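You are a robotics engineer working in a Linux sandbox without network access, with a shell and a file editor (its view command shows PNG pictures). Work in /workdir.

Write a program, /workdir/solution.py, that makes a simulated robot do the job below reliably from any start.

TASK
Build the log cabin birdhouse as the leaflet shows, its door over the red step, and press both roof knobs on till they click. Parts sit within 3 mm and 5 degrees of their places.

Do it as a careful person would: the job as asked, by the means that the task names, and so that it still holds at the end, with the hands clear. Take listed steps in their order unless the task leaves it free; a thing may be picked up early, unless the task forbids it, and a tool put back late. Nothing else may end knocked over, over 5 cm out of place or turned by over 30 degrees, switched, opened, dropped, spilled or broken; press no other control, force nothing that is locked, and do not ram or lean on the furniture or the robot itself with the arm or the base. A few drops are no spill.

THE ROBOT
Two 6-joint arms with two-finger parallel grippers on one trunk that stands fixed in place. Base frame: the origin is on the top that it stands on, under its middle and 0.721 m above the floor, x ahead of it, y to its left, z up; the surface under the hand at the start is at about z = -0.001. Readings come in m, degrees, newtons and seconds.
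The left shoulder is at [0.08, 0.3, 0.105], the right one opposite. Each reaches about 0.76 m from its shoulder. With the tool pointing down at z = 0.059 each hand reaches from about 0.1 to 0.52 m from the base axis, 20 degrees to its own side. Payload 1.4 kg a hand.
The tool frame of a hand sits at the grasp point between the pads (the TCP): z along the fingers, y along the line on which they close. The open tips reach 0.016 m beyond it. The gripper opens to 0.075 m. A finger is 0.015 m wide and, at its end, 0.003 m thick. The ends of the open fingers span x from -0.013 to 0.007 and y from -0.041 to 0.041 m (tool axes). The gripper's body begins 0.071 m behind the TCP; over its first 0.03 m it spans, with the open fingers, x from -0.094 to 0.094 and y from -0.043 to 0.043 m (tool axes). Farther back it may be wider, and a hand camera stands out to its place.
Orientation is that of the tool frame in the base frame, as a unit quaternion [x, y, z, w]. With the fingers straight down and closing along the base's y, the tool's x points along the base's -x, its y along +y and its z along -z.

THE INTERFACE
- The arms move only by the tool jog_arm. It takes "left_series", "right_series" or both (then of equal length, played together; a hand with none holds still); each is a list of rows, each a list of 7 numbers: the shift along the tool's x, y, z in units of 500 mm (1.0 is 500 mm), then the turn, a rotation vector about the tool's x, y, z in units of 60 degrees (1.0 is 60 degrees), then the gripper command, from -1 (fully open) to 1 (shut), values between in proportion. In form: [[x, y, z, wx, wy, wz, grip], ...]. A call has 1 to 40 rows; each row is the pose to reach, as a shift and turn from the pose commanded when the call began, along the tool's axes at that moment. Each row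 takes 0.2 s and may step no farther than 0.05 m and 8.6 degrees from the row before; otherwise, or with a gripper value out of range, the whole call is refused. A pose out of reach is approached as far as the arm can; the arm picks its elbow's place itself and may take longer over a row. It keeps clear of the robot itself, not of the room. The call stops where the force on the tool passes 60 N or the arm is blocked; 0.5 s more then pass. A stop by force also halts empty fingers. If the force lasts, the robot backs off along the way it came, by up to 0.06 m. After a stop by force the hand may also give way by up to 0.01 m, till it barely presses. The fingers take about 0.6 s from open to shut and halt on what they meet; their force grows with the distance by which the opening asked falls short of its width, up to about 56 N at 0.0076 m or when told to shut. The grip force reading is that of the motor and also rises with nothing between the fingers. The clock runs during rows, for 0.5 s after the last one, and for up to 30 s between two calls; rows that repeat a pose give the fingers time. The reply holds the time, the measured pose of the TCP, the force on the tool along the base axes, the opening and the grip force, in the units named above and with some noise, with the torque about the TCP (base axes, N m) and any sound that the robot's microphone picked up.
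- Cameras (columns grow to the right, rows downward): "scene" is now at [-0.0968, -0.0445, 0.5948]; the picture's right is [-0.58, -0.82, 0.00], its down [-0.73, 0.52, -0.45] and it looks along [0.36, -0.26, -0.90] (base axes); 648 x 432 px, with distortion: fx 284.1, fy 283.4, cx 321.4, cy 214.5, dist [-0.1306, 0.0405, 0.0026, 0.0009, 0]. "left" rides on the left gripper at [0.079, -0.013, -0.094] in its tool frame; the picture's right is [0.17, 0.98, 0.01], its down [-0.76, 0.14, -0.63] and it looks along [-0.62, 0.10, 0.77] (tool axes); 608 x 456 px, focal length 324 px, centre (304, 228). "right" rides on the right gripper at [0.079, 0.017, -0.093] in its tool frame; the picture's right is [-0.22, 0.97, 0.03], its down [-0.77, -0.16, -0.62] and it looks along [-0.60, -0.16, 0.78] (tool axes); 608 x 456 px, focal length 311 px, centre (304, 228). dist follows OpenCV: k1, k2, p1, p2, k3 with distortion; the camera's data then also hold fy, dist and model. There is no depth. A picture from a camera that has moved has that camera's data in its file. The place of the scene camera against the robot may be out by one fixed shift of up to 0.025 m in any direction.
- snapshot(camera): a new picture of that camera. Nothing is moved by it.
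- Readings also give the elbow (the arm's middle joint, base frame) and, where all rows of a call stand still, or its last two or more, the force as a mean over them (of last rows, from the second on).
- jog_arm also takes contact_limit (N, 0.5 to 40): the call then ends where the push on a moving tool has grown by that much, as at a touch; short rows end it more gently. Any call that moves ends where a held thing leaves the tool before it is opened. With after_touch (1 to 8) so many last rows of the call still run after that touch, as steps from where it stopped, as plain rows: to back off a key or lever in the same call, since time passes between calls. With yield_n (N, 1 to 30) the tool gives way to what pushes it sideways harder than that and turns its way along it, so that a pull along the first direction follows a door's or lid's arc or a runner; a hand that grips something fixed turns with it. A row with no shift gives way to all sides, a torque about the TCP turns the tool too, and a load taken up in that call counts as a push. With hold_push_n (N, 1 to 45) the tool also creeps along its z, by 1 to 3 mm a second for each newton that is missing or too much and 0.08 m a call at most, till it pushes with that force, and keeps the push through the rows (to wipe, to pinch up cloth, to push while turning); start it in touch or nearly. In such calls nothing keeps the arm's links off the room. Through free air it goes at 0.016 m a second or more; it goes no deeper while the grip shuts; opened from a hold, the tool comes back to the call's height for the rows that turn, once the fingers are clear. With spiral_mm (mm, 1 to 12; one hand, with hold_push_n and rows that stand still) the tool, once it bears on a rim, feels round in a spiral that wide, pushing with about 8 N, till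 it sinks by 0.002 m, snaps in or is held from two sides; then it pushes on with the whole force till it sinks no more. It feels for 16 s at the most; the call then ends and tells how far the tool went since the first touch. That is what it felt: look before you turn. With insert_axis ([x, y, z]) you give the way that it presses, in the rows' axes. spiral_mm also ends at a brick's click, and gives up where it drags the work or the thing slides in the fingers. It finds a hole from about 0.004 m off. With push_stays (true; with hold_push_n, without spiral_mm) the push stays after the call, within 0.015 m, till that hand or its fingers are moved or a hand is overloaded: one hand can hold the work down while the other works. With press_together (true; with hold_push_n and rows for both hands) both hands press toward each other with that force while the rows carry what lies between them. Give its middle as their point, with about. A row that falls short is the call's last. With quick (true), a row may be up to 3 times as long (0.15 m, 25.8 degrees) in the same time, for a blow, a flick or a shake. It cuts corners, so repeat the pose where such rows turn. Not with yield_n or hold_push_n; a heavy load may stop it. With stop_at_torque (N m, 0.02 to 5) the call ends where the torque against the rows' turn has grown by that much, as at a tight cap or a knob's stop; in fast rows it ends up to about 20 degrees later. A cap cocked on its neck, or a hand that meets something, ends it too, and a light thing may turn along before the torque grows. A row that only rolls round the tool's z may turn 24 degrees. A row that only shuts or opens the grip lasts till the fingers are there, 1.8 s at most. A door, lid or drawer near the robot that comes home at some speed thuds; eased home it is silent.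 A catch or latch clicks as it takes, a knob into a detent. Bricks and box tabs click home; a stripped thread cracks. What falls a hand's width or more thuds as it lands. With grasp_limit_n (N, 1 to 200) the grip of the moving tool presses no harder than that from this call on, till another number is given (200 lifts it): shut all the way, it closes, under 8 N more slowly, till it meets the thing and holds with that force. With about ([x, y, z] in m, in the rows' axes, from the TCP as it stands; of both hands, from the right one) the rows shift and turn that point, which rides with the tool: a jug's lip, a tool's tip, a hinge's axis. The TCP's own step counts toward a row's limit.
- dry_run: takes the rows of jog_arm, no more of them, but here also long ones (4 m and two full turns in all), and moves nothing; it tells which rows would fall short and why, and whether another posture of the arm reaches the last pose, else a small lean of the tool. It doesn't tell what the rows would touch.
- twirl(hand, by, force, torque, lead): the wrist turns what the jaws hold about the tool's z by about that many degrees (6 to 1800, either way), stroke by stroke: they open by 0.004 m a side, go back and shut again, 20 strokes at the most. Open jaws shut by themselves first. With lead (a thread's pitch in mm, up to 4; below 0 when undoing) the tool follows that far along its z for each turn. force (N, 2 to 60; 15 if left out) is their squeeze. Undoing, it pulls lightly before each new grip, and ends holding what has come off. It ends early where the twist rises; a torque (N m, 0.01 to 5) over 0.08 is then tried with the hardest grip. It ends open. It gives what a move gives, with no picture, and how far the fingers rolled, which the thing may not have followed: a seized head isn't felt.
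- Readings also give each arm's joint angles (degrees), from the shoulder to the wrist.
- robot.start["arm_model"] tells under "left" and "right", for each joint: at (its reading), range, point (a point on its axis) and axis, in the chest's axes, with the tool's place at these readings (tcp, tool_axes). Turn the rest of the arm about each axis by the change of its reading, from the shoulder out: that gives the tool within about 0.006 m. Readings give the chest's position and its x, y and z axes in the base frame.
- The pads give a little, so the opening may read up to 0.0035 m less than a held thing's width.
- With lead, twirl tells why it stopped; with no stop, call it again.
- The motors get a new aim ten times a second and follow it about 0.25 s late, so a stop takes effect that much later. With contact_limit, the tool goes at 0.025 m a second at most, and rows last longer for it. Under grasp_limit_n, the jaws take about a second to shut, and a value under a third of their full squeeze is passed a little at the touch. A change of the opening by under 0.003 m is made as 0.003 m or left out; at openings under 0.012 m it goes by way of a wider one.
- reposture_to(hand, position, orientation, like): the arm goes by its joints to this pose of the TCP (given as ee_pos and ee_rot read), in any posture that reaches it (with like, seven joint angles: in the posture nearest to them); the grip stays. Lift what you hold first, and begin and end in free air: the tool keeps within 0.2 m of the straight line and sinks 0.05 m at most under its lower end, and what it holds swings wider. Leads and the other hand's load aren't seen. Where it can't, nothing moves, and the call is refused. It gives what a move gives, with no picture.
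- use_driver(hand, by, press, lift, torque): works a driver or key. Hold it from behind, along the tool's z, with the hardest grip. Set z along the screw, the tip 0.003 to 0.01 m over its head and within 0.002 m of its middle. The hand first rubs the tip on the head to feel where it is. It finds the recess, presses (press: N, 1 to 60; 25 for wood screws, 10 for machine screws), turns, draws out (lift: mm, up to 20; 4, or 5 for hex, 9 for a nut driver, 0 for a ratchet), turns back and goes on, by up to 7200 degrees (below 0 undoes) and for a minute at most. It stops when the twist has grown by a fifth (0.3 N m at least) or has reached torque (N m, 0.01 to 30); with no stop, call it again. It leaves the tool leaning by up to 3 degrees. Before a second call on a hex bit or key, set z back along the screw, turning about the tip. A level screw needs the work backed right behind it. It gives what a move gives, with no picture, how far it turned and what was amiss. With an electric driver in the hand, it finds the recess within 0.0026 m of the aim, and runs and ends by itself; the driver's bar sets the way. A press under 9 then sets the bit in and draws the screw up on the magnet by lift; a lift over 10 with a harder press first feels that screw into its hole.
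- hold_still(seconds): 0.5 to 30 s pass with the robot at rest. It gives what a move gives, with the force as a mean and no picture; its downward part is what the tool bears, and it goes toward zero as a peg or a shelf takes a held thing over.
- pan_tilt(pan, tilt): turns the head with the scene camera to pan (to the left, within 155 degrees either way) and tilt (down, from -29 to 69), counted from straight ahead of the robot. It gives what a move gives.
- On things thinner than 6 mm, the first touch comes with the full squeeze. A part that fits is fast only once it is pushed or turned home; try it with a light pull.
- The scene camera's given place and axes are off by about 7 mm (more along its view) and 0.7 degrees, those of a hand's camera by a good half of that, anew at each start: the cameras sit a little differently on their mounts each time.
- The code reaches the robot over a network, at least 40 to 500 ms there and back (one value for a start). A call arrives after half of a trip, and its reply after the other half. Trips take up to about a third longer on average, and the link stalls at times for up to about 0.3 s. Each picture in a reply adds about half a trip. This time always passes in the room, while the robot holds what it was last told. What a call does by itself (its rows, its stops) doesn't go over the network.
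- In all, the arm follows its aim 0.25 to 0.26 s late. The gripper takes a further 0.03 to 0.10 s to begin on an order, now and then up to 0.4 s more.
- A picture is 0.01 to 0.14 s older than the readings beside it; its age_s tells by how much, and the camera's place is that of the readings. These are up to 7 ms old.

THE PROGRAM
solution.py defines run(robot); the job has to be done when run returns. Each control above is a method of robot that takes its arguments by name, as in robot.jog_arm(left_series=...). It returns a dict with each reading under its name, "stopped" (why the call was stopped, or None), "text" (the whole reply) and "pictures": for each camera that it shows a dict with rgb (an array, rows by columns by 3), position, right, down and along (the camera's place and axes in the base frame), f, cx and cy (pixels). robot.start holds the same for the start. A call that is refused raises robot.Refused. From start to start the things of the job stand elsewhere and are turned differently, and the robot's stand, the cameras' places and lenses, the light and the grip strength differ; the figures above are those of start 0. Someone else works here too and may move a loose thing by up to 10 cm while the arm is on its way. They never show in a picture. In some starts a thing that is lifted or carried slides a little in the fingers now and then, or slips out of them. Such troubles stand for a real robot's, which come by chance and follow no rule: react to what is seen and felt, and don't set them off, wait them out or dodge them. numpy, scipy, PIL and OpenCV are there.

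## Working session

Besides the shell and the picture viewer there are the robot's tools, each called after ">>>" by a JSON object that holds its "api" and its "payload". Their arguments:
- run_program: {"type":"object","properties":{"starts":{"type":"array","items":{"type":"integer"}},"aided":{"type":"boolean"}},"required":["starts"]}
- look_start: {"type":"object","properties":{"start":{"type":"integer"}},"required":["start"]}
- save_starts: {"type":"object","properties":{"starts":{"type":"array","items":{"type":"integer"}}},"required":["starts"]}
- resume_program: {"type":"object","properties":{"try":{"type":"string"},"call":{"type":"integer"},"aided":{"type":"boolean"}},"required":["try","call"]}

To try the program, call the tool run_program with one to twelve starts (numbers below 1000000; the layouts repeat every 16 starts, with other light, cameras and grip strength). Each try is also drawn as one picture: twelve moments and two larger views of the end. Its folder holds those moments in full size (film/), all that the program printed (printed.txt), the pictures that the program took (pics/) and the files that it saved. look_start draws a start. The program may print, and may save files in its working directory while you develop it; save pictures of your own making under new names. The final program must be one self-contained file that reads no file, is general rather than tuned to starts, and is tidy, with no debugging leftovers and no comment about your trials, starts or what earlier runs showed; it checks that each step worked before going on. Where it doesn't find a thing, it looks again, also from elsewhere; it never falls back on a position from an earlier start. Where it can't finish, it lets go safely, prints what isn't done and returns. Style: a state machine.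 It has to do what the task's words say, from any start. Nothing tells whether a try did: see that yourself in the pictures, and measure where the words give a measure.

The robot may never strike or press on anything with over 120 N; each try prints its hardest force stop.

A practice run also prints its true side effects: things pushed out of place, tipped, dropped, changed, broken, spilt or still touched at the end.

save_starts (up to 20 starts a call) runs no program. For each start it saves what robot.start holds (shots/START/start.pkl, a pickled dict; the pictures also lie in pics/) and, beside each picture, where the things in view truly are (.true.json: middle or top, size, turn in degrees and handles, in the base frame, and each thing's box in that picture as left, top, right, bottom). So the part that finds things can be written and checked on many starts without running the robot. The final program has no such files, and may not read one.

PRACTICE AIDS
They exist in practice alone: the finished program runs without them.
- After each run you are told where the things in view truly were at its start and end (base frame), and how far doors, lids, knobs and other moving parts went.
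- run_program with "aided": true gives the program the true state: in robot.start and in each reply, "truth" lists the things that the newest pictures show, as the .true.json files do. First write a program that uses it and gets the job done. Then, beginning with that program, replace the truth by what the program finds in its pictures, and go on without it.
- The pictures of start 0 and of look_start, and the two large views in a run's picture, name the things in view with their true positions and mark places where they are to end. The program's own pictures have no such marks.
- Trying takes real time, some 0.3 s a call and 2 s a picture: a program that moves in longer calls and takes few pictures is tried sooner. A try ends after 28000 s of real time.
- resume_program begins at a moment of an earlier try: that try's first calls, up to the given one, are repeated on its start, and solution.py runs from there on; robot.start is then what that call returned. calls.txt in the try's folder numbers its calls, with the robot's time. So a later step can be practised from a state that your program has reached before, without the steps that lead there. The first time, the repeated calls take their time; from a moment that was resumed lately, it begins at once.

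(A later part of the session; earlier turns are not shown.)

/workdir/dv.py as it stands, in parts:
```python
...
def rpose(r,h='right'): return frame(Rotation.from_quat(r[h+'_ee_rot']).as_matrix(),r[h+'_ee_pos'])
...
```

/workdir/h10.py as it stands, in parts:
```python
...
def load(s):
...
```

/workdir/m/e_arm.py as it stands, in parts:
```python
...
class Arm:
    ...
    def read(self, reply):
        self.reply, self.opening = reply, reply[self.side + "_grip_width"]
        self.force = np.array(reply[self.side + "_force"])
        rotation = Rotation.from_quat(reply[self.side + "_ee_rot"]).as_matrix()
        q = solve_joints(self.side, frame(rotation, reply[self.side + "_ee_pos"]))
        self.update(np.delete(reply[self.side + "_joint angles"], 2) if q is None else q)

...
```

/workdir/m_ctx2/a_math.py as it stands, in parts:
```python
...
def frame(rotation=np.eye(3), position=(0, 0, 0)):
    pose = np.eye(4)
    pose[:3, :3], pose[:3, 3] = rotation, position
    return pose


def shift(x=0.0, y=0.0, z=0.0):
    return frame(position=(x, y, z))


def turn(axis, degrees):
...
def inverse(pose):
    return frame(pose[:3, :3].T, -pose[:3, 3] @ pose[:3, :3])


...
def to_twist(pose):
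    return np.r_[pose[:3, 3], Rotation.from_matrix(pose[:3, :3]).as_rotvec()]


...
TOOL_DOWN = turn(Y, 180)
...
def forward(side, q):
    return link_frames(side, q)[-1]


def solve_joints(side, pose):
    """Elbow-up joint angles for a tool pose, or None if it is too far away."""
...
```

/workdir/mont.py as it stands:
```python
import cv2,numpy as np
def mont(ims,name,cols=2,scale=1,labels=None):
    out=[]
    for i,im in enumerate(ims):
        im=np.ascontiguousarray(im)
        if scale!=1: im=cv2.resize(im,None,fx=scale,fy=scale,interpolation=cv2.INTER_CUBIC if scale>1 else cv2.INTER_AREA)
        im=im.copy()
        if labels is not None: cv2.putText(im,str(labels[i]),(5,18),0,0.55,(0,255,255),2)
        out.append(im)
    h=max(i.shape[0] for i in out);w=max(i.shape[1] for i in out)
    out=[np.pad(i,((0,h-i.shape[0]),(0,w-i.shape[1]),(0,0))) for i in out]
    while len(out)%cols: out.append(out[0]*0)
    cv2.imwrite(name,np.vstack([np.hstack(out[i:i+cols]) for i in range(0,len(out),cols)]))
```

View /workdir/runs/011_start0/film.png

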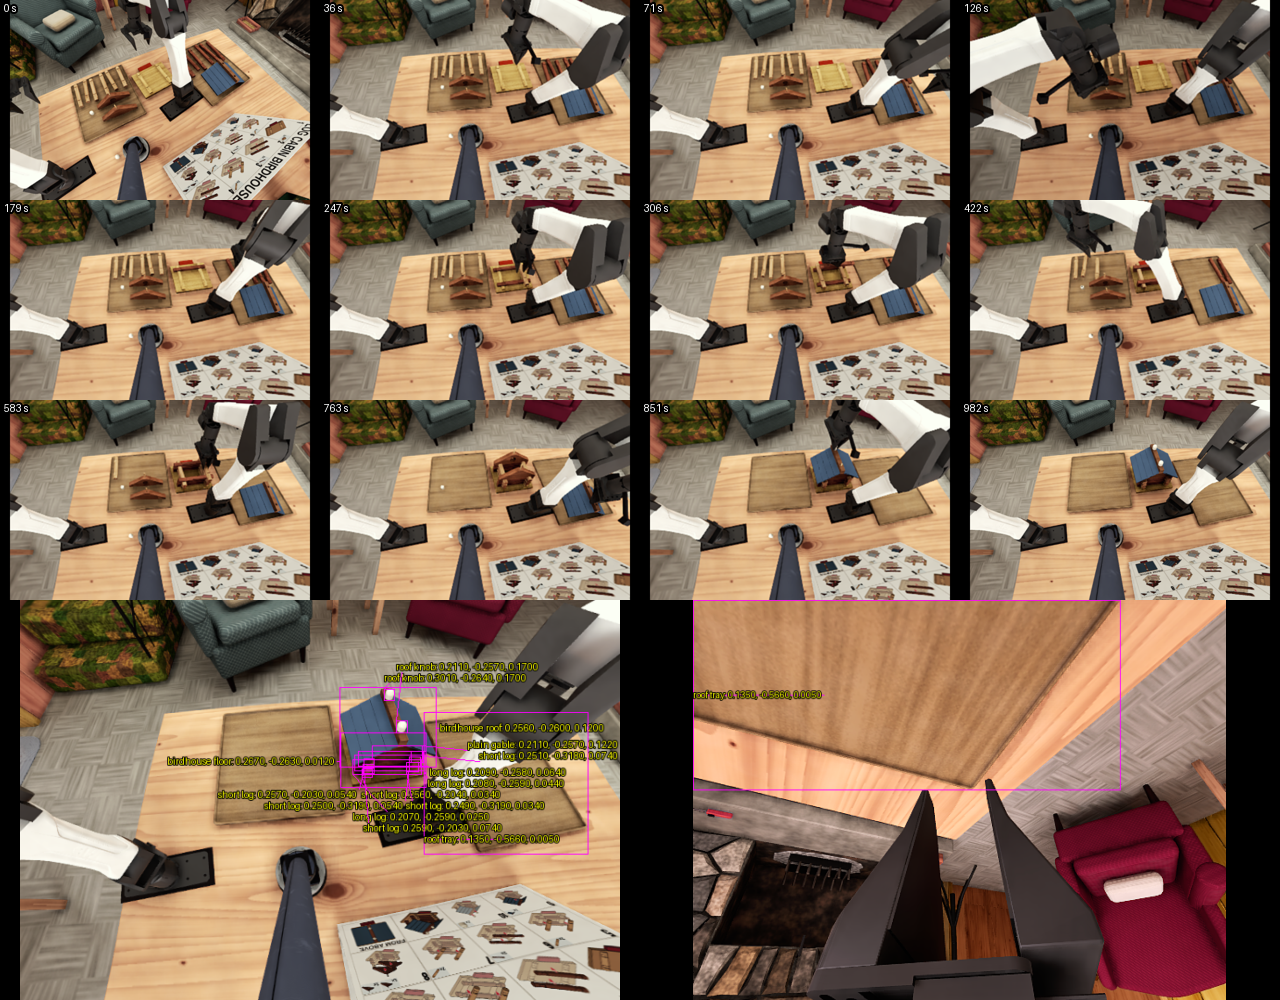

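```bash
cd /workdir; ls runs/011_start0; cat v/t9.txt; grep -v "^     " runs/011_start0/dbg.txt | awk '/== choose door gable/{f=1} f' | cut -c1-220 | head -150
```

```text
calls.txt
ck.pkl
dbg.txt
film
film.png
pics
printed.txt
solution.py
trace.pkl
short log 5 options 21 [ 0.34 -0.27  0.08]
   right [0.4  0.03 0.02] 0 []
   left [0.4  0.03 0.02] 2 [0, 7]
   right [0.39 0.07 0.02] 0 []
   left [0.39 0.07 0.02] 4 [0, 7]
   spot [ 0.41 -0.02  0.01] 0.006 15 [[-28, -21, -14, -7, 0]]
   spot [0.41 0.22 0.01] 0.006 0 [[-28, -21, -14, -7, 0, 7, 14]]
   spot [ 0.41 -0.02  0.01] 0.006 15 [[-28, -21, -14, -7, 0]]
   spot [0.4  0.17 0.01] 0.006 0 [[-28, -21, -14, -7, 0, 7, 14]]
   spot [ 0.41 -0.02  0.01] 0.006 15 [[-28, -21, -14, -7, 0]]
   spot [0.4  0.12 0.01] 0.006 0 [[-14, -7, 0, 7, 14]]
   spot [ 0.41 -0.02  0.01] 0.006 15 [[-28, -21, -14, -7, 0]]
short log 6 options 20 [ 0.34 -0.15  0.08]
   right [0.39 0.07 0.02] 0 []
   left [0.39 0.07 0.02] 4 [0, 7]
   spot [ 0.41 -0.02  0.01] 0.006 15 [[-28, -21, -14, -7, 0]]
   spot [0.41 0.22 0.01] 0.006 0 [[-28, -21, -14, -7, 0, 7, 14]]
   spot [ 0.41 -0.02  0.01] 0.006 15 [[-28, -21, -14, -7, 0]]
   spot [0.4  0.17 0.01] 0.006 0 [[-28, -21, -14, -7, 0, 7, 14]]
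   spot [ 0.41 -0.02  0.01] 0.006 15 [[-28, -21, -14, -7, 0]]
   spot [0.4  0.12 0.01] 0.006 0 [[-14, -7, 0, 7, 14]]
   spot [ 0.41 -0.02  0.01] 0.006 15 [[-28, -21, -14, -7, 0]]
5 12s l0.5 l0.5 s0.2 L3.5> s0.3 l0.5 l0.5 L3.5> s0.2 L3.6> s0.3 l0.9 l2.2 sNONE sNONE g0.4p0 g0.4p0 r1.3p7 k1.4p14 k2.2p21
short log 6 options 27 [ 0.46 -0.32  0.08]
   right [ 0.47 -0.08  0.02] 0 []
   left [ 0.47 -0.08  0.02] 0 []
   spot [ 0.48 -0.18  0.01] 0.006 15 [[]]
   spot [ 0.48 -0.12  0.01] 0.006 3 [[]]
   spot [ 0.5  -0.04  0.01] 0.006 1 [[]]
   spot [0.5  0.03 0.01] 0.006 5 [[-28, -21, -14]]
   spot [0.52 0.07 0.01] 0.006 0 [[-28, -21, -14]]
   spot [0.5  0.03 0.01] 0.006 5 [[-28, -21, -14]]
13 8s l0.7 l0.9 s0.8 s0.9 l0.8 l0.9 s2.2 s3.3 l1.6 l2.7 L5.6> s3.3 sNONE g1.2p0 g1.3p0 r1.9p0 k1.4p14 k1.4p14
knob 2 options 3 [ 0.2  -0.24  0.16]
   right [-0.08 -0.07  0.  ] 0 []
   left [-0.08 -0.07  0.  ] 0 []
   spot [ 0.33 -0.03  0.01] 0.006 30 [[-28, -21, -14, -7, 0, 7, 14, 21, 28]]
   spot [0.32 0.06 0.01] 0.006 44 [[-28, -21, -14, -7, 0, 7, 14, 21, 28]]
   spot [0.3  0.   0.01] 0.006 34 [[-28, -21, -14, -7, 0, 7, 14, 21, 28]]
   spot [0.31 0.1  0.01] 0.006 38 [[-28, -21, -14, -7, 0, 7, 14, 21, 28]]
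   spot [0.28 0.18 0.01] 0.006 15 [[-28, -21, -14, -7, 0, 7, 14, 21, 28]]
   spot [0.29 0.15 0.01] 0.006 30 [[-28, -21, -14, -7, 0, 7, 14, 21, 28]]
   spot [ 0.12 -0.    0.01] 0.006 28 [[-28, -21, -14, -7, 0, 7, 14, 21, 28]]
   spot [ 0.2  -0.    0.01] 0.006 33 [[-28, -21, -14, -7, 0, 7, 14, 21, 28]]
   spot [0.18 0.14 0.  ] 0.003 41 [[-28, -21, -14, -7, 0, 7, 14, 21, 28]]
8 15s l0.6 l1.7 s0.5 s0.4 l0.6 l1.5 s0.9 s1.1 l0.7 l2.1 s2.0 s2.1 g0.5p0 g0.5p0 r1.6p14 k0.7p7 kNONE
== choose door gable t=667 call 363
   plan right gable@259,-24 0.5 180 [14.   0.  55.8] 0 False
== approach door gable t=667 call 363
   door mark gable@183,-21 0.36
== grasp door gable t=673 call 366
   at pick [-0.1  0.4 -1.1  0.2 -0.2  0. ]
   width 0.0197
== carry door gable t=683 call 371
== seat door gable t=686 call 373
   before look [-0.7 -0.1 11.5 -0.7  0.3 11.2]
   after look [ 0.8  0.2 11.2  0.8  0.2 11. ]
   hover [-0.   0.4  8.4 -0.  -0.2  8.1] [ 0.5 -0.5 -2.6]
   pressed -3 [-1.1  0.8 -0.1 -1.1  1.1 -0.3] [1.9 0.3 0.8]
   SEEN [-0.5  0.5  0.4 -0.5  0.4 -0.1]
== release door gable t=702 call 386
   PLACED [ 0.2  0.6 -0.6  0.2 -0.2 -0.5]
== choose plain gable t=709 call 391
   plan right gable@183,-21 0.37 180 [14.   0.  55.8] 0 False
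== approach plain gable t=709 call 391
== grasp plain gable t=715 call 394
   at pick [ 0.2 -0.9 -0.6  0.1  0.4 -0.1]
   width 0.0195
== carry plain gable t=724 call 399
== seat plain gable t=728 call 401
   before look [-2.1 -1.3 11.8 -2.1 -1.  11.2]
   after look [-1.4 -0.7 11.6 -1.4 -0.7 11.3]
   hover [ 0.3 -0.2  7.8  0.3 -0.1  7.9] [ 0.7 -0.2 -0.6]
   pressed -3 [ 0.6  0.2 -0.3  0.6  0.1 -0.2] [2.3 0.7 3.2]
   SEEN [ 0.6 -0.  -0.4  0.6 -0.5 -0. ]
== release plain gable t=741 call 411
   PLACED [-0.9  1.3 -0.3 -0.9  0.5 -0.2]
== choose roof t=750 call 416
   plan right roof@44,-573 2.13 0 [32.1  0.   4.1] 14 False
== approach roof t=750 call 416
== grasp roof t=757 call 419
   at pick [ 0.8  0.1 -0.5  0.1  0.  -0.3]
   width 0.0172
== carry roof t=766 call 425
== seat roof t=774 call 427
   before look [ 1.7  0.8 39.7  1.7  0.8 39.7]
   after look [ 1.6  0.9 39.5  1.6  0.9 39.8]
   hover [ 0.3 -0.  34.6  0.3  0.1 35. ] [-0.1  0.8 -0.2]
   pressed 24 [ 0.6 -0.4 23.9  0.6 -0.1 23.8] [ 1.3 -0.7  1.2]
   pressed 15 [ 0.3  0.1 15.5  0.3  0.1 15.6] [0.5 0.3 0.4]
   pressed 6 [-0.   0.5  4.9 -0.   0.2  5.2] [0.5 0.8 0.4]
   pressed -3 [ 0.3 -0.3  0.5  0.3 -0.3 -0.3] [1.  0.2 2.4]
   SEEN [ 0.2 -0.   0.4  0.2 -0.2 -0.1]
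== release roof t=789 call 437
   PLACED [ 0.1 -0.6 -0.6  0.1  0.1 -0.8]
== choose knob 1 t=796 call 442
   plan right knob@261,95 1.42 240 [ 4.1  0.  20.1] 14 False
== approach knob 1 t=796 call 442
== grasp knob 1 t=802 call 445
   at pick [ 0.4  0.1  1.6  0.1  0.1 -0.3]
   width 0.0166
== carry knob 1 t=814 call 452
== seat knob 1 t=818 call 454
== press knob 1 t=818 call 454
   before look [ 1.4 -0.5 16.7]
   after look [ 1.5 -0.3 16.9]
   hover [ 0.3  0.2 13.8] [ 1.9 -0.2  2.1]
   pressed 7 [ 0.9 -0.4  6.9] [ 0.3 -0.3 -1. ] [ 0.1 -0.8  0.8 -0.6  0.4 -0.2] [] ['chest position', 'chest axes', 'head pan, tilt', 'pictures']
   pressed 4 [0.7 0.4 1.8] [-0.2  1.   0.1] [-0.2  0.5  0.8 -0.6  0.4 -0.2] [] ['chest position', 'chest axes', 'head pan, tilt', 'pictures']
   pressed 1 [ 0.3 -0.7  1.5] [-0.9  0.2 -1.7] [ 0.1 -0.8  0.8 -0.6 -0.3 -0.2] [] ['chest position', 'chest axes', 'head pan, tilt', 'pictures']
   pressed -2 [ 0.7 -0.4  0.8] [-1.2  0.6  0. ] [ 0.1 -0.8  0.8 -0.6  0.4 -0.2] [] ['chest position', 'chest axes', 'head pan, tilt', 'pictures']
   pressed -5 [-0.  -0.2  0.5] [-2.8  0.2  5.8] [-0.2  0.5  0.8 -0.6 -0.3 -0.2] [] ['chest position', 'chest axes', 'head pan, tilt', 'pictures']
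   pressed -8 [-0.3 -0.2  0.2] [-1.2  0.4  7.4] [-0.2  0.5  0.8 -0.6 -0.3 -0.2] [] ['chest position', 'chest axes', 'head pan, tilt', 'pictures']
   pressed -11 [-0.4 -0.   0.1] [-1.6  0.9  8.5] [-0.2  0.5  0.8 -0.6 -0.3 -0.2] [] ['chest position', 'chest axes', 'head pan, tilt', 'pictures']
   pressed -14 [-0.7 -0.2 -0. ] [-4.1 -0.3 10.5] [-0.2  0.5  0.8 -0.6 -0.3 -0.2] [] ['chest position', 'chest axes', 'head pan, tilt', 'pictures']
   pressed -17 [-1.2  0.5 -0. ] [-4.3  0.8 12.6] [-0.2  0.5  0.8 -0.6  0.4 -0.2] [] ['chest position', 'chest axes', 'head pan, tilt', 'pictures']
   pressed -20 [-1.7 -0.8 -0.4] [-4.1 -0.7 13.5] [ 0.1  0.5  0.8 -0.6 -0.3 -0.2] [] ['chest position', 'chest axes', 'head pan, tilt', 'pictures']
   pressed -23 [-2.1 -0.4 -0.9] [-3.9 -1.  16.4] [-0.2  0.5  0.8 -0.6 -0.3  0.1] [] ['chest position', 'chest axes', 'head pan, tilt', 'pictures']
   pressed -26 [-3.8  0.2 -2.6] [-4.6  0.2 16.3] [-0.2  0.5  0.8 -0.6 -0.3 -0.2] [] ['chest position', 'chest axes', 'head pan, tilt', 'pictures']
   pressed -29 [-5.5 -0.1 -3.4] [-3.8 -1.4 18.3] [ 0.1  0.5  0.8 -0.6  0.4 -0.2] [] ['chest position', 'chest axes', 'head pan, tilt', 'pictures']
   pressed -32 [-6.8  0.5 -3.3] [-5.2  0.1 18.8] [-0.2  0.5  0.8 -0.6 -0.3 -0.2] [] ['chest position', 'chest axes', 'head pan, tilt', 'pictures']
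   pressed -35 [-11.3   1.6  -2.9] [-5.8 -0.7 20.4] [-0.2  0.5  0.8 -0.6 -0.3 -0.2] [] ['chest position', 'chest axes', 'head pan, tilt', 'pictures']
   pressed -38 [-23.4   2.5  -3.2] [-3.8 -1.9 17.8] [ 0.1  0.5  0.8 -0.6 -0.3  0.1] [] ['chest position', 'chest axes', 'head pan, tilt', 'pictures']
   SEEN [-3.9 -0.3  0.8]
== release knob 1 t=873 call 475
   PLACED [ 0.1 -0.1  1.5]
== choose knob 2 t=881 call 480
   plan right knob@18,82 2.46 330 [ 5.1  0.  20.1] 21 False
== approach knob 2 t=881 call 480
== grasp knob 2 t=889 call 483
   at pick [ 1.   0.   0.5  0.  -0.2  0.1]
   width 0.0168
== carry knob 2 t=900 call 490
== seat knob 2 t=907 call 492
== press knob 2 t=907 call 492
   before look [-0.9 -0.1 17.8]
   after look [ 0.   0.2 18.1]
   hover [ 0.2  0.5 14.2] [-0.5  0.5 -1.8]
   pressed 7 [-0.2  0.1  7.4] [ 1.8 -1.3  3.2] [ 0.  -0.3  1.2 -1.   0.1 -0.2] [] ['chest position', 'chest axes', 'head pan, tilt', 'pictures']
   pressed 4 [-1.3  0.3  4.9] [ 0.7 -0.2  2.7] [ 0.  -0.3  1.2 -1.   0.1 -0.2] [] ['chest position', 'chest axes', 'head pan, tilt', 'pictures']
   pressed 1 [-1.2 -0.5  1.6] [ 1.9 -0.8  2.1] [ 0.  -0.3  1.2 -1.   0.1 -0.2] [] ['chest position', 'chest axes', 'head pan, tilt', 'pictures']
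   pressed -2 [-1.3 -0.3 -0.1] [ 1.7 -0.4  5.4] [-0.4 -0.3  1.2 -1.  -0.3 -0.6] [] ['chest position', 'chest axes', 'head pan, tilt', 'pictures']
   pressed -5 [-2.3  0.  -0.1] [ 0.5 -0.3  6.2] [-0.4 -0.3  1.2 -1.  -0.3 -0.2] [] ['chest position', 'chest axes', 'head pan, tilt', 'pictures']
   pressed -8 [-2.5 -0.8 -0.4] [ 0.5 -1.6  9.6] [ 0.  -0.3  1.2 -1.  -0.3 -0.2] [] ['chest position', 'chest axes', 'head pan, tilt', 'pictures']
   pressed -11 [-3.4 -0.1 -1.6] [-1.7 -0.8  9.7] [-0.4 -0.2  1.2 -1.  -0.3 -0.2] [] ['chest position', 'chest axes', 'head pan, tilt', 'pictures']
   pressed -14 [-4.1 -0.9 -1.6] [-1.5 -0.6 12.6] [ 0.  -0.2  1.2 -1.  -0.3 -0.2] [] ['chest position', 'chest axes', 'head pan, tilt', 'pictures']
   pressed -17 [-5.9  0.7 -1.3] [-1.8  0.4 16. ] [-0.4 -0.2  1.2 -1.  -0.3 -0.6] [] ['chest position', 'chest axes', 'head pan, tilt', 'pictures']
   pressed -20 [-10.    0.9  -1.1] [-2.5 -4.5 14.4] [ 0.  -0.2  1.2 -1.  -0.3 -0.2] [] ['chest position', 'chest axes', 'head pan, tilt', 'pictures']
   pressed -23 [-12.1   2.1  -1.4] [-1.9 -0.8 17.2] [-0.4 -0.2  1.2 -0.4 -0.3 -0.2] [] ['chest position', 'chest axes', 'head pan, tilt', 'pictures']
   pressed -26 [-13.2   1.8  -1.6] [-3.8 -2.2 17.5] [ 0.  -0.2  1.2 -0.4 -0.3 -0.2] [] ['chest position', 'chest axes', 'head pan, tilt', 'pictures']
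   pressed -29 [-13.6   1.3  -1.7] [-3.4 -2.1 21. ] [ 0.  -0.2  1.2 -0.4 -0.3 -0.2] [] ['chest position', 'chest axes', 'head pan, tilt', 'pictures']
   pressed -32 [-14.2   1.5  -2. ] [-4.5 -1.2 21.7] [-0.4 -0.2  1.2 -0.4 -0.3 -0.2] [] ['chest position', 'chest axes', 'head pan, tilt', 'pictures']
   pressed -35 [-14.1   1.5  -3.4] [-5.4 -2.  23.1] [ 0.  -0.2  1.2 -0.4 -0.3 -0.2] [] ['chest position', 'chest axes', 'head pan, tilt', 'pictures']
   pressed -38 [-14.2   1.7  -4.1] [-7.7 -0.9 25.7] [-0.4 -0.2  1.2 -0.4 -0.3 -0.6] [] ['chest position', 'chest axes', 'head pan, tilt', 'pictures']
   SEEN [-2.7 -0.3  0.9]
== release knob 2 t=971 call 517
   PLACED [0.3 0.5 1.3]
== choose  t=978 call 522
== finish  t=978 call 522
right model [0.75, -0.04, -0.17, -1.42, -0.69, 0.15, 0.06, 0.13, 0.49] cam [ 3.8 -2.4 -0.6 -0.1  0.5 -0.1] lag [[0.08, 0.44, -0.38, 0.93, 0.12, 0.13], [-0.55, 0.25, 1.41, -0.43, -0.3, -0.62]]
left model [-1.43, 0.75, 0.25, 1.39, -0.57, 0.56, 0.01, -0.0, 0.01] cam [-3.4 -1.6  1.6  0.2 -0.2  0.1] lag [[0.31, 0.38, -0.22, 0.12, 0.08, 0.41], [0.14, 0.44, 0.26, -0.17, -0.26, 0.24]]
```

```bash
cd /workdir && sed -n '455,476p' runs/011_start0/calls.txt | cut -c1-260; cat runs/011_start0/printed.txt | head; ls runs/011_start0/pics | tail -5; ls runs/011_start0/film; grep -c . runs/011_start0/dbg.txt; grep -i "sound\|click" runs/011_start0/dbg.txt | head -3; grep "^==" runs/011_start0/dbg.txt | head -22 | tr '\n' ';'
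```

```text
455 820.7 s jog_arm
456 821.0 s snapshot
457 822.9 s jog_arm
458 824.7 s jog_arm
459 826.5 s jog_arm
460 828.3 s jog_arm
461 829.9 s jog_arm
462 831.7 s jog_arm
463 833.5 s jog_arm
464 835.3 s jog_arm
465 837.7 s jog_arm
466 840.3 s jog_arm
467 843.5 s jog_arm
468 847.0 s jog_arm
469 850.6 s jog_arm
470 854.4 s jog_arm
471 858.8 s jog_arm
472 863.4 s jog_arm
473 869.0 s jog_arm
474 873.2 s jog_arm
475 873.5 s snapshot
476 875.9 s jog_arm
placed 17 pictures 109 real 1421 cpu 136 sim 982.2
544_right.png
568_right.json
568_right.png
573_right.json
573_right.png
00_0s.png
01_36s.png
02_71s.png
03_126s.png
04_179s.png
05_247s.png
06_306s.png
07_422s.png
08_583s.png
09_763s.png
10_851s.png
11_982s.png
876
== overlook long log 1 t=0 call 0;== calibrate long log 1 t=28 call 11;== survey long log 1 t=46 call 17;== choose long log 1 t=133 call 42;== approach long log 1 t=133 call 42;== grasp long log 1 t=143 call 46;== carry long log 1 t=152 call 51;== seat long log 1 t=157 call 53;== release long log 1 t=166 call 59;== choose long log 2 t=172 call 64;== approach long log 2 t=172 call 64;== grasp long log 2 t=179 call 67;== carry long log 2 t=189 call 72;== seat long log 2 t=194 call 74;== release long log 2 t=202 call 81;== choose short log 1 t=208 call 86;== approach short log 1 t=208 call 86;== grasp short log 1 t=215 call 89;== carry short log 1 t=226 call 95;== seat short log 1 t=230 call 97;== release short log 1 t=239 call 104;== choose short log 2 t=247 call 109;
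```

```bash
cd /workdir && python - <<'E'
import pickle,glob
for f in glob.glob('runs/006_start0/log.pkl'):
    L=pickle.load(open(f,'rb'))
    for e in L[3:4]:
        r=e[1]; print(r['text']); print(list(r))
E
python - <<'E'
import pickle
s=pickle.load(open('/workdir/shots/0/start.pkl','rb'));print(list(s))
E
```

```text
t: 11.8
left_ee_pos: [0.3972, 0.2952, 0.1159]
left_ee_rot: [0.0, 1.0, -0.004, -0.007]
left_force: [-0.4, -0.4, -0.2]
left_ft_torque: [0.02, 0.01, 0.03]
left_grip_width: 0.075
left_gripper_force: 0.0
left_joint angles: [0.5, 25.2, 0.0, 76.0, 79.6, 89.5, 0.5]
left_elbow: [0.1919, 0.299, 0.344]
right_ee_pos: [0.2561, -0.2826, 0.1118]
right_ee_rot: [-0.677, 0.733, -0.067, 0.011]
right_force: [0.2, 0.1, 0.6]
right_ft_torque: [0.03, 0.02, 0.03]
right_grip_width: 0.075
right_gripper_force: 0.1
right_joint angles: [22.4, -17.7, 0.0, 123.6, 70.2, 96.7, -63.2]
right_elbow: [0.0041, -0.323, 0.3571]
right joints allow a turn about the tool's z of: [200.0, -50.0]
chest position: [-0.0001, -0.0001, 0.105]
chest axes: [[1.0, 0.0, 0.0], [0.0, 1.0, 0.0], [0.0, 0.0, 1.0]]
head pan, tilt: [-35.2, 63.5]
['stopped', 'text', 't', 'left_ee_pos', 'left_ee_rot', 'left_force', 'left_ft_torque', 'left_grip_width', 'left_gripper_force', 'left_joint angles', 'left_elbow', 'right_ee_pos', 'right_ee_rot', 'right_force', 'right_ft_torque', 'right_grip_width', 'right_gripper_force', 'right_joint angles', 'right_elbow', "right joints allow a turn about the tool's z of", 'chest position', 'chest axes', 'head pan, tilt', 'truth', 'pictures']
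['stopped', 'text', 't', 'left_ee_pos', 'left_ee_rot', 'left_force', 'left_ft_torque', 'left_grip_width', 'left_gripper_force', 'left_joint angles', 'left_elbow', 'right_ee_pos', 'right_ee_rot', 'right_force', 'right_ft_torque', 'right_grip_width', 'right_gripper_force', 'right_joint angles', 'right_elbow', 'chest position', 'chest axes', 'head pan, tilt', 'pictures', 'arm_model']
```

```bash
cd /workdir && cat > k1.py <<'E'
__name__='x';exec(open('dv.py').read())
def jac(side,q):
    T=forward(side,q);J=[]
    for i in range(6):
        d=q.copy();d[i]+=1e-3;T2=forward(side,d)
        J.append(np.r_[T2[:3,3]-T[:3,3],Rotation.from_matrix(T2[:3,:3]@T[:3,:3].T).as_rotvec()]/np.radians(1e-3))
    return np.array(J).T
rows=[]
for f in glob.glob('runs/006_start*/log.pkl')+glob.glob('runs/007*/log.pkl')+glob.glob('runs/008*/log.pkl'):
    for e in pickle.load(open(f,'rb')):
        try: r,c=e[1],e[3]
        except Exception: continue
        if not isinstance(r,dict) or 'right_force' not in r or np.shape(c)!=(4,4): continue
        q=solve_joints('right',rpose(r));qc=solve_joints('right',c)
        if qc is None or np.abs(qc-q).max()>3: continue
        rows.append(np.r_[np.radians(qc-q),-jac('right',q).T@np.r_[r['right_force'],r['right_ft_torque']]])
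R=np.array(rows);print(len(R))
for j in range(6):
    A=np.c_[R[:,j],np.ones(len(R))];k=np.linalg.lstsq(A,R[:,6+j],rcond=None)[0];print(j,k,np.corrcoef(R[:,j],R[:,6+j])[0,1].round(2),np.degrees(R[:,j].std()).round(2))
E
python k1.py
```

```text
220
0 [14.93  0.01] 0.3 0.19
1 [-1.49  0.  ] -0.03 0.3
2 [72.74  0.05] 0.62 0.28
3 [-15.94   0.02] -0.16 0.21
4 [-3.79 -0.02] -0.14 0.23
5 [4.44 0.  ] 0.32 0.25
```

```bash
cd /workdir && cp solution.py sol_011.py && cat m/a_math.py > solution.py && cat >> solution.py <<'E'
import pickle
def run(robot):
    L=[];side='right'
    def pose(r): return frame(Rotation.from_quat(r['right_ee_rot']).as_matrix(),r['right_ee_pos'])
    cmd=shift(0.43,-0.3,0.08)@TOOL_DOWN
    r=robot.reposture_to(hand='right',position=cmd[:3,3].tolist(),orientation=Rotation.from_matrix(cmd[:3,:3]).as_quat().tolist())
    def go(T,n=4,**k):
        nonlocal cmd
        t=to_twist(inverse(cmd)@T);rows=[[*(t[:3]/.5*f).tolist(),*(np.degrees(t[3:])/60*f).tolist(),1] for f in list(np.arange(1,n+1)/n)+[1,1]]
        r=robot.jog_arm(right_series=rows,**k);cmd=T
        L.append((cmd,{a:b for a,b in r.items() if a!='pictures'},k))
        if r['stopped']: cmd=pose(r);print(r['stopped'])
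        return r
    go(cmd);go(shift(0.43,-0.3,0.02)@TOOL_DOWN)
    for d in (0.01,0.005,0,-0.01,-0.02,-0.03): r=go(shift(0.43,-0.3,d)@TOOL_DOWN)
    q0=solve_joints(side,cmd)
    for j in range(6):
        for s in (1,-1):
            q=q0.copy();q[j]+=s*(1.2 if j<3 else 4);go(forward(side,q))
    go(forward(side,q0))
    for d in (-0.04,-0.05,-0.06,-0.07,-0.04,-0.02,0,0.02): r=go(shift(0.43,-0.3,d)@TOOL_DOWN)
    go(shift(0.43,-0.3,0.012)@TOOL_DOWN@turn(Y,-10))
    for k in (dict(hold_push_n=20,insert_axis=[np.sin(np.radians(10)),0,np.cos(np.radians(10))]),dict(hold_push_n=35,insert_axis=[np.sin(np.radians(10)),0,np.cos(np.radians(10))],spiral_mm=1)):
        try: r=go(cmd,10,**k);print(r['text'][:300],'...',r['text'][-500:])
        except robot.Refused as e: print('refused',e)
    pickle.dump(L,open('log.pkl','wb'))
E
```

```text
(no output)
```

>>> {"api": "run_program", "payload": {"starts": [0,16]}}

```text
start 0: the program ran to its end; ended at 82 s after 33 calls; force stops 0; side effects: none; picture: runs/012_start0/film.png
truly, at the start (base frame, m): birdhouse floor middle [0.267, -0.264, 0.012], turned 87.0 degrees; long log middle [0.204, -0.695, 0.014], turned 171.0 degrees; long log middle [0.213, -0.651, 0.014], turned -2.0 degrees; short log middle [0.364, -0.127, 0.014], turned -9.0 degrees; short log middle [0.377, -0.072, 0.014], turned -2.0 degrees; long log middle [0.222, -0.61, 0.014], turned -6.0 degrees; long log middle [0.216, -0.547, 0.014], turned -9.0 degrees; short log middle [0.377, -0.031, 0.014], turned -7.0 degrees; short log middle [0.381, 0.031, 0.014], turned -9.0 degrees; long log middle [0.235, -0.505, 0.014], turned 176.0 degrees; long log middle [0.217, -0.459, 0.014], turned -11.0 degrees; short log middle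 [0.399, 0.067, 0.014], turned 167.0 degrees; short log middle [0.396, 0.114, 0.014], turned -7.0 degrees; door gable middle [0.261, -0.028, 0.053], turned -98.0 degrees; plain gable middle [0.185, -0.024, 0.053], turned -102.0 degrees; birdhouse roof middle [0.036, -0.574, 0.044], turned -99.0 degrees
truly, at the end (base frame, m): birdhouse floor middle [0.267, -0.264, 0.012], turned 87.0 degrees; long log middle [0.204, -0.695, 0.014], turned 171.0 degrees; long log middle [0.213, -0.651, 0.014], turned -2.0 degrees; short log middle [0.364, -0.127, 0.014], turned -9.0 degrees; short log middle [0.377, -0.072, 0.014], turned -2.0 degrees; long log middle [0.222, -0.61, 0.014], turned -6.0 degrees; long log middle [0.216, -0.547, 0.014], turned -9.0 degrees; short log middle [0.377, -0.031, 0.014], turned -7.0 degrees; short log middle [0.381, 0.031, 0.014], turned -9.0 degrees; long log middle [0.235, -0.505, 0.014], turned 176.0 degrees; long log middle [0.217, -0.459, 0.014], turned -11.0 degrees; short log middle [0.399, 0.067, 0.014], turned 167.0 degrees; short log middle [0.396, 0.114, 0.014], turned -7.0 degrees; door gable middle [0.261, -0.028, 0.053], turned -98.0 degrees; plain gable middle [0.185, -0.024, 0.053], turned -102.0 degrees; birdhouse roof middle [0.036, -0.574, 0.044], turned -99.0 degrees
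t: 64.6
left_ee_pos: [0.3972, 0.2952, 0.1159]
left_ee_rot: [0.0, 1.0, -0.004, -0.007]
left_force: [-0.6, 0.2, -0.3]
left_mean force: [0.01, -0.21, 0.1]
left_ft_torque: [-0.05, -0.03, 0.03]
left_grip_width: 0.075
left_gripper_force: 0.0
left_joint angles: [0.5, 25.2, 0.0, 76.0, 79.6, 89.5, 0.5]
left_ ... t_ee_rot: [0.0, 0.996, 0.003, 0.094]
right_force: [-2.3, -0.2, 19.8]
right_mean force: [-0.13, 0.12, 15.41]
right_ft_torque: [0.06, 0.12, 0.02]
right_grip_width: 0.0
right_gripper_force: 43.0
right_joint angles: [0.0, 24.8, 0.0, 99.3, 45.1, 89.7, 0.0]
right_elbow: [0.191, -0.3, 0.345]
right joints allow a turn about the tool's z of: [120.0, -120.0]
chest position: [-0.0001, -0.0001, 0.105]
chest axes: [[1.0, 0.0, 0.0003], [0.0, 1.0, -0.0002], [-0.0003, 0.0002, 1.0]]
head pan, tilt: [-35.2, 63.5]
t: 81.6
left_ee_pos: [0.3972, 0.2952, 0.1159]
left_ee_rot: [0.0, 1.0, -0.004, -0.007]
left_force: [-0.1, -1.0, -0.3]
left_mean force: [0.01, 0.0, -0.03]
left_ft_torque: [0.03, 0.03, 0.01]
left_grip_width: 0.075
left_gripper_force: 0.0
left_joint angles: [0.5, 25.2, 0.0, 76.0, 79.6, 89.5, 0.5]
left_e ... _mean force: [-1.43, 0.17, 10.26]
right_ft_torque: [0.04, 0.06, -0.05]
right_grip_width: 0.0
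right_gripper_force: 42.8
right_joint angles: [-0.1, 24.2, 0.0, 100.0, 44.5, 89.7, -0.1]
right_elbow: [0.1879, -0.3, 0.346]
right joints allow a turn about the tool's z of: [120.0, -120.0]
the right tool went since the first touch: [0.0002, -0.0001, 0.0001]
chest position: [-0.0001, -0.0001, 0.105]
chest axes: [[1.0, 0.0, 0.0001], [0.0, 1.0, -0.0001], [-0.0001, 0.0001, 1.0]]
head pan, tilt: [-35.2, 63.5]

start 16: the program ran to its end; ended at 75 s after 33 calls; force stops 0; side effects: none; picture: runs/012_start16/film.png
truly, at the start (base frame, m): birdhouse floor middle [0.267, -0.264, 0.012], turned 87.0 degrees; long log middle [0.204, -0.695, 0.014], turned 171.0 degrees; long log middle [0.213, -0.651, 0.014], turned -2.0 degrees; short log middle [0.364, -0.127, 0.014], turned -9.0 degrees; short log middle [0.377, -0.072, 0.014], turned -2.0 degrees; long log middle [0.222, -0.61, 0.014], turned -6.0 degrees; long log middle [0.216, -0.547, 0.014], turned -9.0 degrees; short log middle [0.377, -0.031, 0.014], turned -7.0 degrees; short log middle [0.381, 0.031, 0.014], turned -9.0 degrees; long log middle [0.235, -0.505, 0.014], turned 176.0 degrees; long log middle [0.217, -0.459, 0.014], turned -11.0 degrees; short log middle [0.399, 0.067, 0.014], turned 167.0 degrees; short log middle [0.396, 0.114, 0.014], turned -7.0 degrees; door gable middle [0.261, -0.028, 0.053], turned -98.0 degrees; plain gable middle [0.185, -0.024, 0.053], turned -102.0 degrees; birdhouse roof middle [0.036, -0.574, 0.044], turned -99.0 degrees
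truly, at the end (base frame, m): birdhouse floor middle [0.267, -0.264, 0.012], turned 87.0 degrees; long log middle [0.204, -0.695, 0.014], turned 171.0 degrees; long log middle [0.213, -0.651, 0.014], turned -2.0 degrees; short log middle [0.364, -0.127, 0.014], turned -9.0 degrees; short log middle [0.377, -0.072, 0.014], turned -2.0 degrees; long log middle [0.222, -0.61, 0.014], turned -6.0 degrees; long log middle [0.216, -0.547, 0.014], turned -9.0 degrees; short log middle [0.377, -0.031, 0.014], turned -7.0 degrees; short log middle [0.381, 0.031, 0.014], turned -9.0 degrees; long log middle [0.235, -0.505, 0.014], turned 176.0 degrees; long log middle [0.217, -0.459, 0.014], turned -11.0 degrees; short log middle [0.399, 0.067, 0.014], turned 167.0 degrees; short log middle [0.396, 0.114, 0.014], turned -7.0 degrees; door gable middle [0.261, -0.028, 0.053], turned -98.0 degrees; plain gable middle [0.185, -0.024, 0.053], turned -102.0 degrees; birdhouse roof middle [0.036, -0.574, 0.044], turned -99.0 degrees
t: 58.4
left_ee_pos: [0.3972, 0.2954, 0.1153]
left_ee_rot: [0.0, 1.0, -0.003, -0.007]
left_force: [0.3, -0.7, 0.7]
left_mean force: [0.11, 0.07, -0.13]
left_ft_torque: [0.0, 0.02, 0.02]
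left_grip_width: 0.0751
left_gripper_force: 0.1
left_joint angles: [0.5, 25.3, 0.0, 75.9, 79.6, 89.6, 0.5]
left_el ... right_ee_rot: [0.0, 0.996, 0.003, 0.094]
right_force: [-0.6, 0.0, 18.8]
right_mean force: [0.1, 0.13, 15.42]
right_ft_torque: [0.0, 0.07, -0.01]
right_grip_width: 0.0
right_gripper_force: 41.7
right_joint angles: [0.0, 24.7, 0.0, 99.5, 45.1, 89.7, 0.0]
right_elbow: [0.1899, -0.3001, 0.345]
right joints allow a turn about the tool's z of: [120.0, -120.0]
chest position: [-0.0, -0.0, 0.1048]
chest axes: [[1.0, 0.0, 0.0003], [0.0, 1.0, -0.0002], [-0.0003, 0.0002, 1.0]]
head pan, tilt: [-38.9, 68.8]
t: 75.2
left_ee_pos: [0.3972, 0.2954, 0.1153]
left_ee_rot: [0.0, 1.0, -0.003, -0.007]
left_force: [-0.1, -0.2, 0.2]
left_mean force: [-0.06, 0.03, 0.0]
left_ft_torque: [0.02, 0.0, 0.02]
left_grip_width: 0.0751
left_gripper_force: 0.0
left_joint angles: [0.5, 25.3, 0.0, 75.9, 79.6, 89.6, 0.5]
left_el ... right_mean force: [-1.51, 0.2, 10.09]
right_ft_torque: [0.0, -0.01, -0.06]
right_grip_width: 0.0
right_gripper_force: 41.4
right_joint angles: [-0.1, 24.2, 0.0, 100.0, 44.5, 89.6, -0.2]
right_elbow: [0.1881, -0.3, 0.3459]
right joints allow a turn about the tool's z of: [120.0, -120.0]
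the right tool went since the first touch: [0.0001, -0.0001, 0.0001]
chest position: [-0.0, -0.0, 0.1048]
chest axes: [[1.0, 0.0, 0.0001], [0.0, 1.0, -0.0001], [-0.0001, 0.0001, 1.0]]
head pan, tilt: [-38.9, 68.8]
```

```bash
cd /workdir && cat > k2.py <<'E'
exec(open('k1.py').read().split('rows=[]')[0])
for s in (0,16):
    L=pickle.load(open(f'runs/012_start{s}/log.pkl','rb'));R=[]
    for i,(c,r,k) in enumerate(L):
        q=solve_joints('right',rpose(r));qc=solve_joints('right',c);w=np.r_[r.get('right_mean force',r['right_force']),r['right_ft_torque']];t=-jac('right',q).T@w
        if s==0 and (i<9 or i>19): print(i,(c[:3,3]*1000).round(0),(rpose(r)[:3,3]*1000).round(1),w.round(1),'lead',(qc-q).round(1),'tau',t.round(1))
        if not k and i>1: R.append(np.r_[np.radians(qc-q),t])
    R=np.array(R)
    for j in range(6):
        A=np.c_[R[:,j],np.ones(len(R))];k=np.linalg.lstsq(A,R[:,6+j],rcond=None)[0];print(j,k,np.corrcoef(R[:,j],R[:,6+j])[0,1].round(3),np.degrees(R[:,j].std()).round(2))
E
python k2.py; ls -la --time-style=full-iso runs/012_start*/log.pkl solution.py | cut -c24-
```

```text
0 [ 430. -300.   80.] [ 429.9 -297.5   82. ] [-0.6  0.8  0.2  0.   0.  -0. ] lead [-0.3  0.5 -0.3  0.2  0.1 -0.2] tau [-0.3  0.  -0.1 -0.2  0.2 -0. ]
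1 [ 430. -300.   20.] [ 432.3 -298.7   24.6] [ 0.4  0.5  0.9 -0.   0.   0. ] lead [-0.1  0.3  0.7 -0.4  0.1 -0.1] tau [-0.2  0.3  0.3  0.   0.1 -0. ]
2 [ 430. -300.   10.] [ 431.2 -298.7   15.6] [ 0.6  0.2  1.   0.   0.  -0. ] lead [-0.1  0.6  0.4 -0.5  0.1 -0.1] tau [-0.1  0.3  0.3  0.1  0.  -0. ]
3 [ 430. -300.    5.] [ 431.2 -298.6   14.2] [ 0.9  0.1  4.1  0.   0.  -0. ] lead [-0.1  0.8  1.  -1.3  0.1 -0.1] tau [-0.   1.5  1.1  0.   0.  -0. ]
4 [ 430. -300.    0.] [ 431.2 -298.4   14. ] [ 3.4 -0.1  7.6  0.   0.   0. ] lead [-0.2  1.2  1.4 -2.1  0.1 -0.1] tau [0.  2.9 2.5 0.5 0.  0. ]
5 [ 430. -300.  -10.] [ 431.2 -298.6   13.7] [ 3.7  0.2 12.9 -0.   0.1 -0. ] lead [-0.1  1.9  2.6 -3.9  0.1 -0.1] tau [-0.1  4.8  3.7  0.3  0.  -0. ]
6 [ 430. -300.  -20.] [ 431.  -298.4   13.3] [ 0.7 -0.  15.9  0.1  0.  -0. ] lead [-0.2  3.3  2.7 -4.9  0.1 -0.1] tau [ 0.   5.6  3.4 -0.5  0.1 -0. ]
7 [ 430. -300.  -30.] [ 431.2 -298.7   12.9] [ 1.6  0.3 20.6 -0.   0.1 -0. ] lead [-0.1  4.3  3.6 -6.5  0.1 -0.1] tau [-0.1  7.2  4.6 -0.5  0.  -0. ]
8 [ 430. -292.  -30.] [ 430.8 -296.4   12.7] [ 0.3 -1.2 19.8  0.   0.   0. ] lead [ 0.7  4.8  2.8 -5.8 -0.  -0.2] tau [ 0.4  6.9  4.1 -0.7 -0.2  0.1]
20 [ 430. -300.  -30.] [ 430.9 -298.2   12.8] [-2.4 -0.1 18.   0.   0.1  0. ] lead [ 0.   4.9  2.6 -5.7  0.8  0.6] tau [ 0.   6.   2.9 -1.3  0.1  0. ]
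21 [ 430. -300.  -40.] [ 430.9 -298.    12.4] [-1.2 -0.1 24.2  0.   0.   0.1] lead [-0.   5.8  3.5 -7.4  0.8  0.5] tau [-0.   8.3  4.6 -1.2  0.   0.1]
22 [ 430. -300.  -50.] [ 430.9 -298.3   12. ] [-1.6 -0.  29.2  0.   0.   0. ] lead [ 0.   6.7  4.2 -9.1  0.8  0.6] tau [ 0.  10.   5.4 -1.5  0.1 -0. ]
23 [ 430. -300.  -60.] [ 428.2 -298.2    7.3] [-1.3  0.1 31.2 -0.   0.2  0. ] lead [  0.    7.4   4.3 -10.6   0.8   0.5] tau [-0.1 10.6  5.7 -1.7  0.1  0. ]
24 [ 430. -300.  -70.] [ 428.1 -298.2    6.8] [-1.4 -0.6 36.   0.   0.1  0. ] lead [  0.    8.5   4.8 -12.2   0.8   0.4] tau [ 0.2 12.3  6.7 -1.9  0.   0. ]
25 [ 430. -300.  -40.] [ 431.  -298.4   12.6] [-3.2  0.2 22.9  0.   0.2  0.1] lead [ 0.1  5.9  3.4 -7.3  0.8  0.5] tau [-0.2  7.6  3.6 -1.7  0.1  0. ]
26 [ 430. -300.  -20.] [ 430.9 -298.5   13.2] [-4.5  0.4 13.2  0.   0.   0. ] lead [ 0.1  4.   1.7 -3.9  0.8  0.5] tau [-0.2  4.2  1.3 -1.6  0.1 -0. ]
27 [ 430. -300.    0.] [ 431.2 -298.4   13.9] [-2.8  0.4  4.3 -0.   0.1  0. ] lead [ 0.1  1.7  0.8 -1.4  0.8  0.4] tau [-0.2  1.2 -0.1 -0.9  0.1 -0. ]
28 [ 430. -300.   20.] [ 430.8 -298.1   22.6] [-3.7  0.1 -0.8  0.1 -0.   0. ] lead [-0.1  0.3  0.2 -0.1  0.6  0.3] tau [-0.1 -0.5 -1.2 -0.8  0.1  0. ]
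29 [ 430. -300.   12.] [ 429.2 -299.    14.3] [3.2 0.1 2.4 0.  0.  0. ] lead [ 0.   0.   0.5 -0.9  0.3 -0. ] tau [-0.   1.1  1.6  0.8  0.   0. ]
30 [ 430. -300.   12.] [ 428.8 -298.9   12.9] [-0.1  0.1 15.4  0.1  0.1  0. ] lead [-0.   1.  -1.3  1.   0.3 -0. ] tau [-0.1  5.2  3.5 -0.1  0.1 -0. ]
31 [ 430. -300.   12.] [ 429.  -299.9   13.4] [-1.4  0.2 10.3  0.   0.1 -0. ] lead [ 0.1  1.4 -1.7  1.6  0.2  0.1] tau [-0.   3.4  1.9 -0.4  0.1 -0.1]
0 [49.14 -0.05] 0.692 0.22
1 [77.77  0.19] 0.964 2.12
2 [80.99 -0.44] 0.947 1.16
3 [10.16  0.01] 0.729 2.95
4 [ 7.74 -0.02] 0.869 0.84
5 [ 5.22 -0.02] 0.638 0.39
0 [49.54 -0.02] 0.75 0.22
1 [79.09  0.12] 0.956 2.04
2 [72.45  0.13] 0.94 1.28
3 [ 9.33 -0.03] 0.693 3.04
4 [6.44 0.  ] 0.794 0.85
5 [ 6.79 -0.01] 0.865 0.42
t 70846 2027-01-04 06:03:28.316627552 +0000 runs/012_start0/log.pkl
t 70731 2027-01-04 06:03:26.349262315 +0000 runs/012_start16/log.pkl
t  6088 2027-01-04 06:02:24.403441608 +0000 solution.py
```

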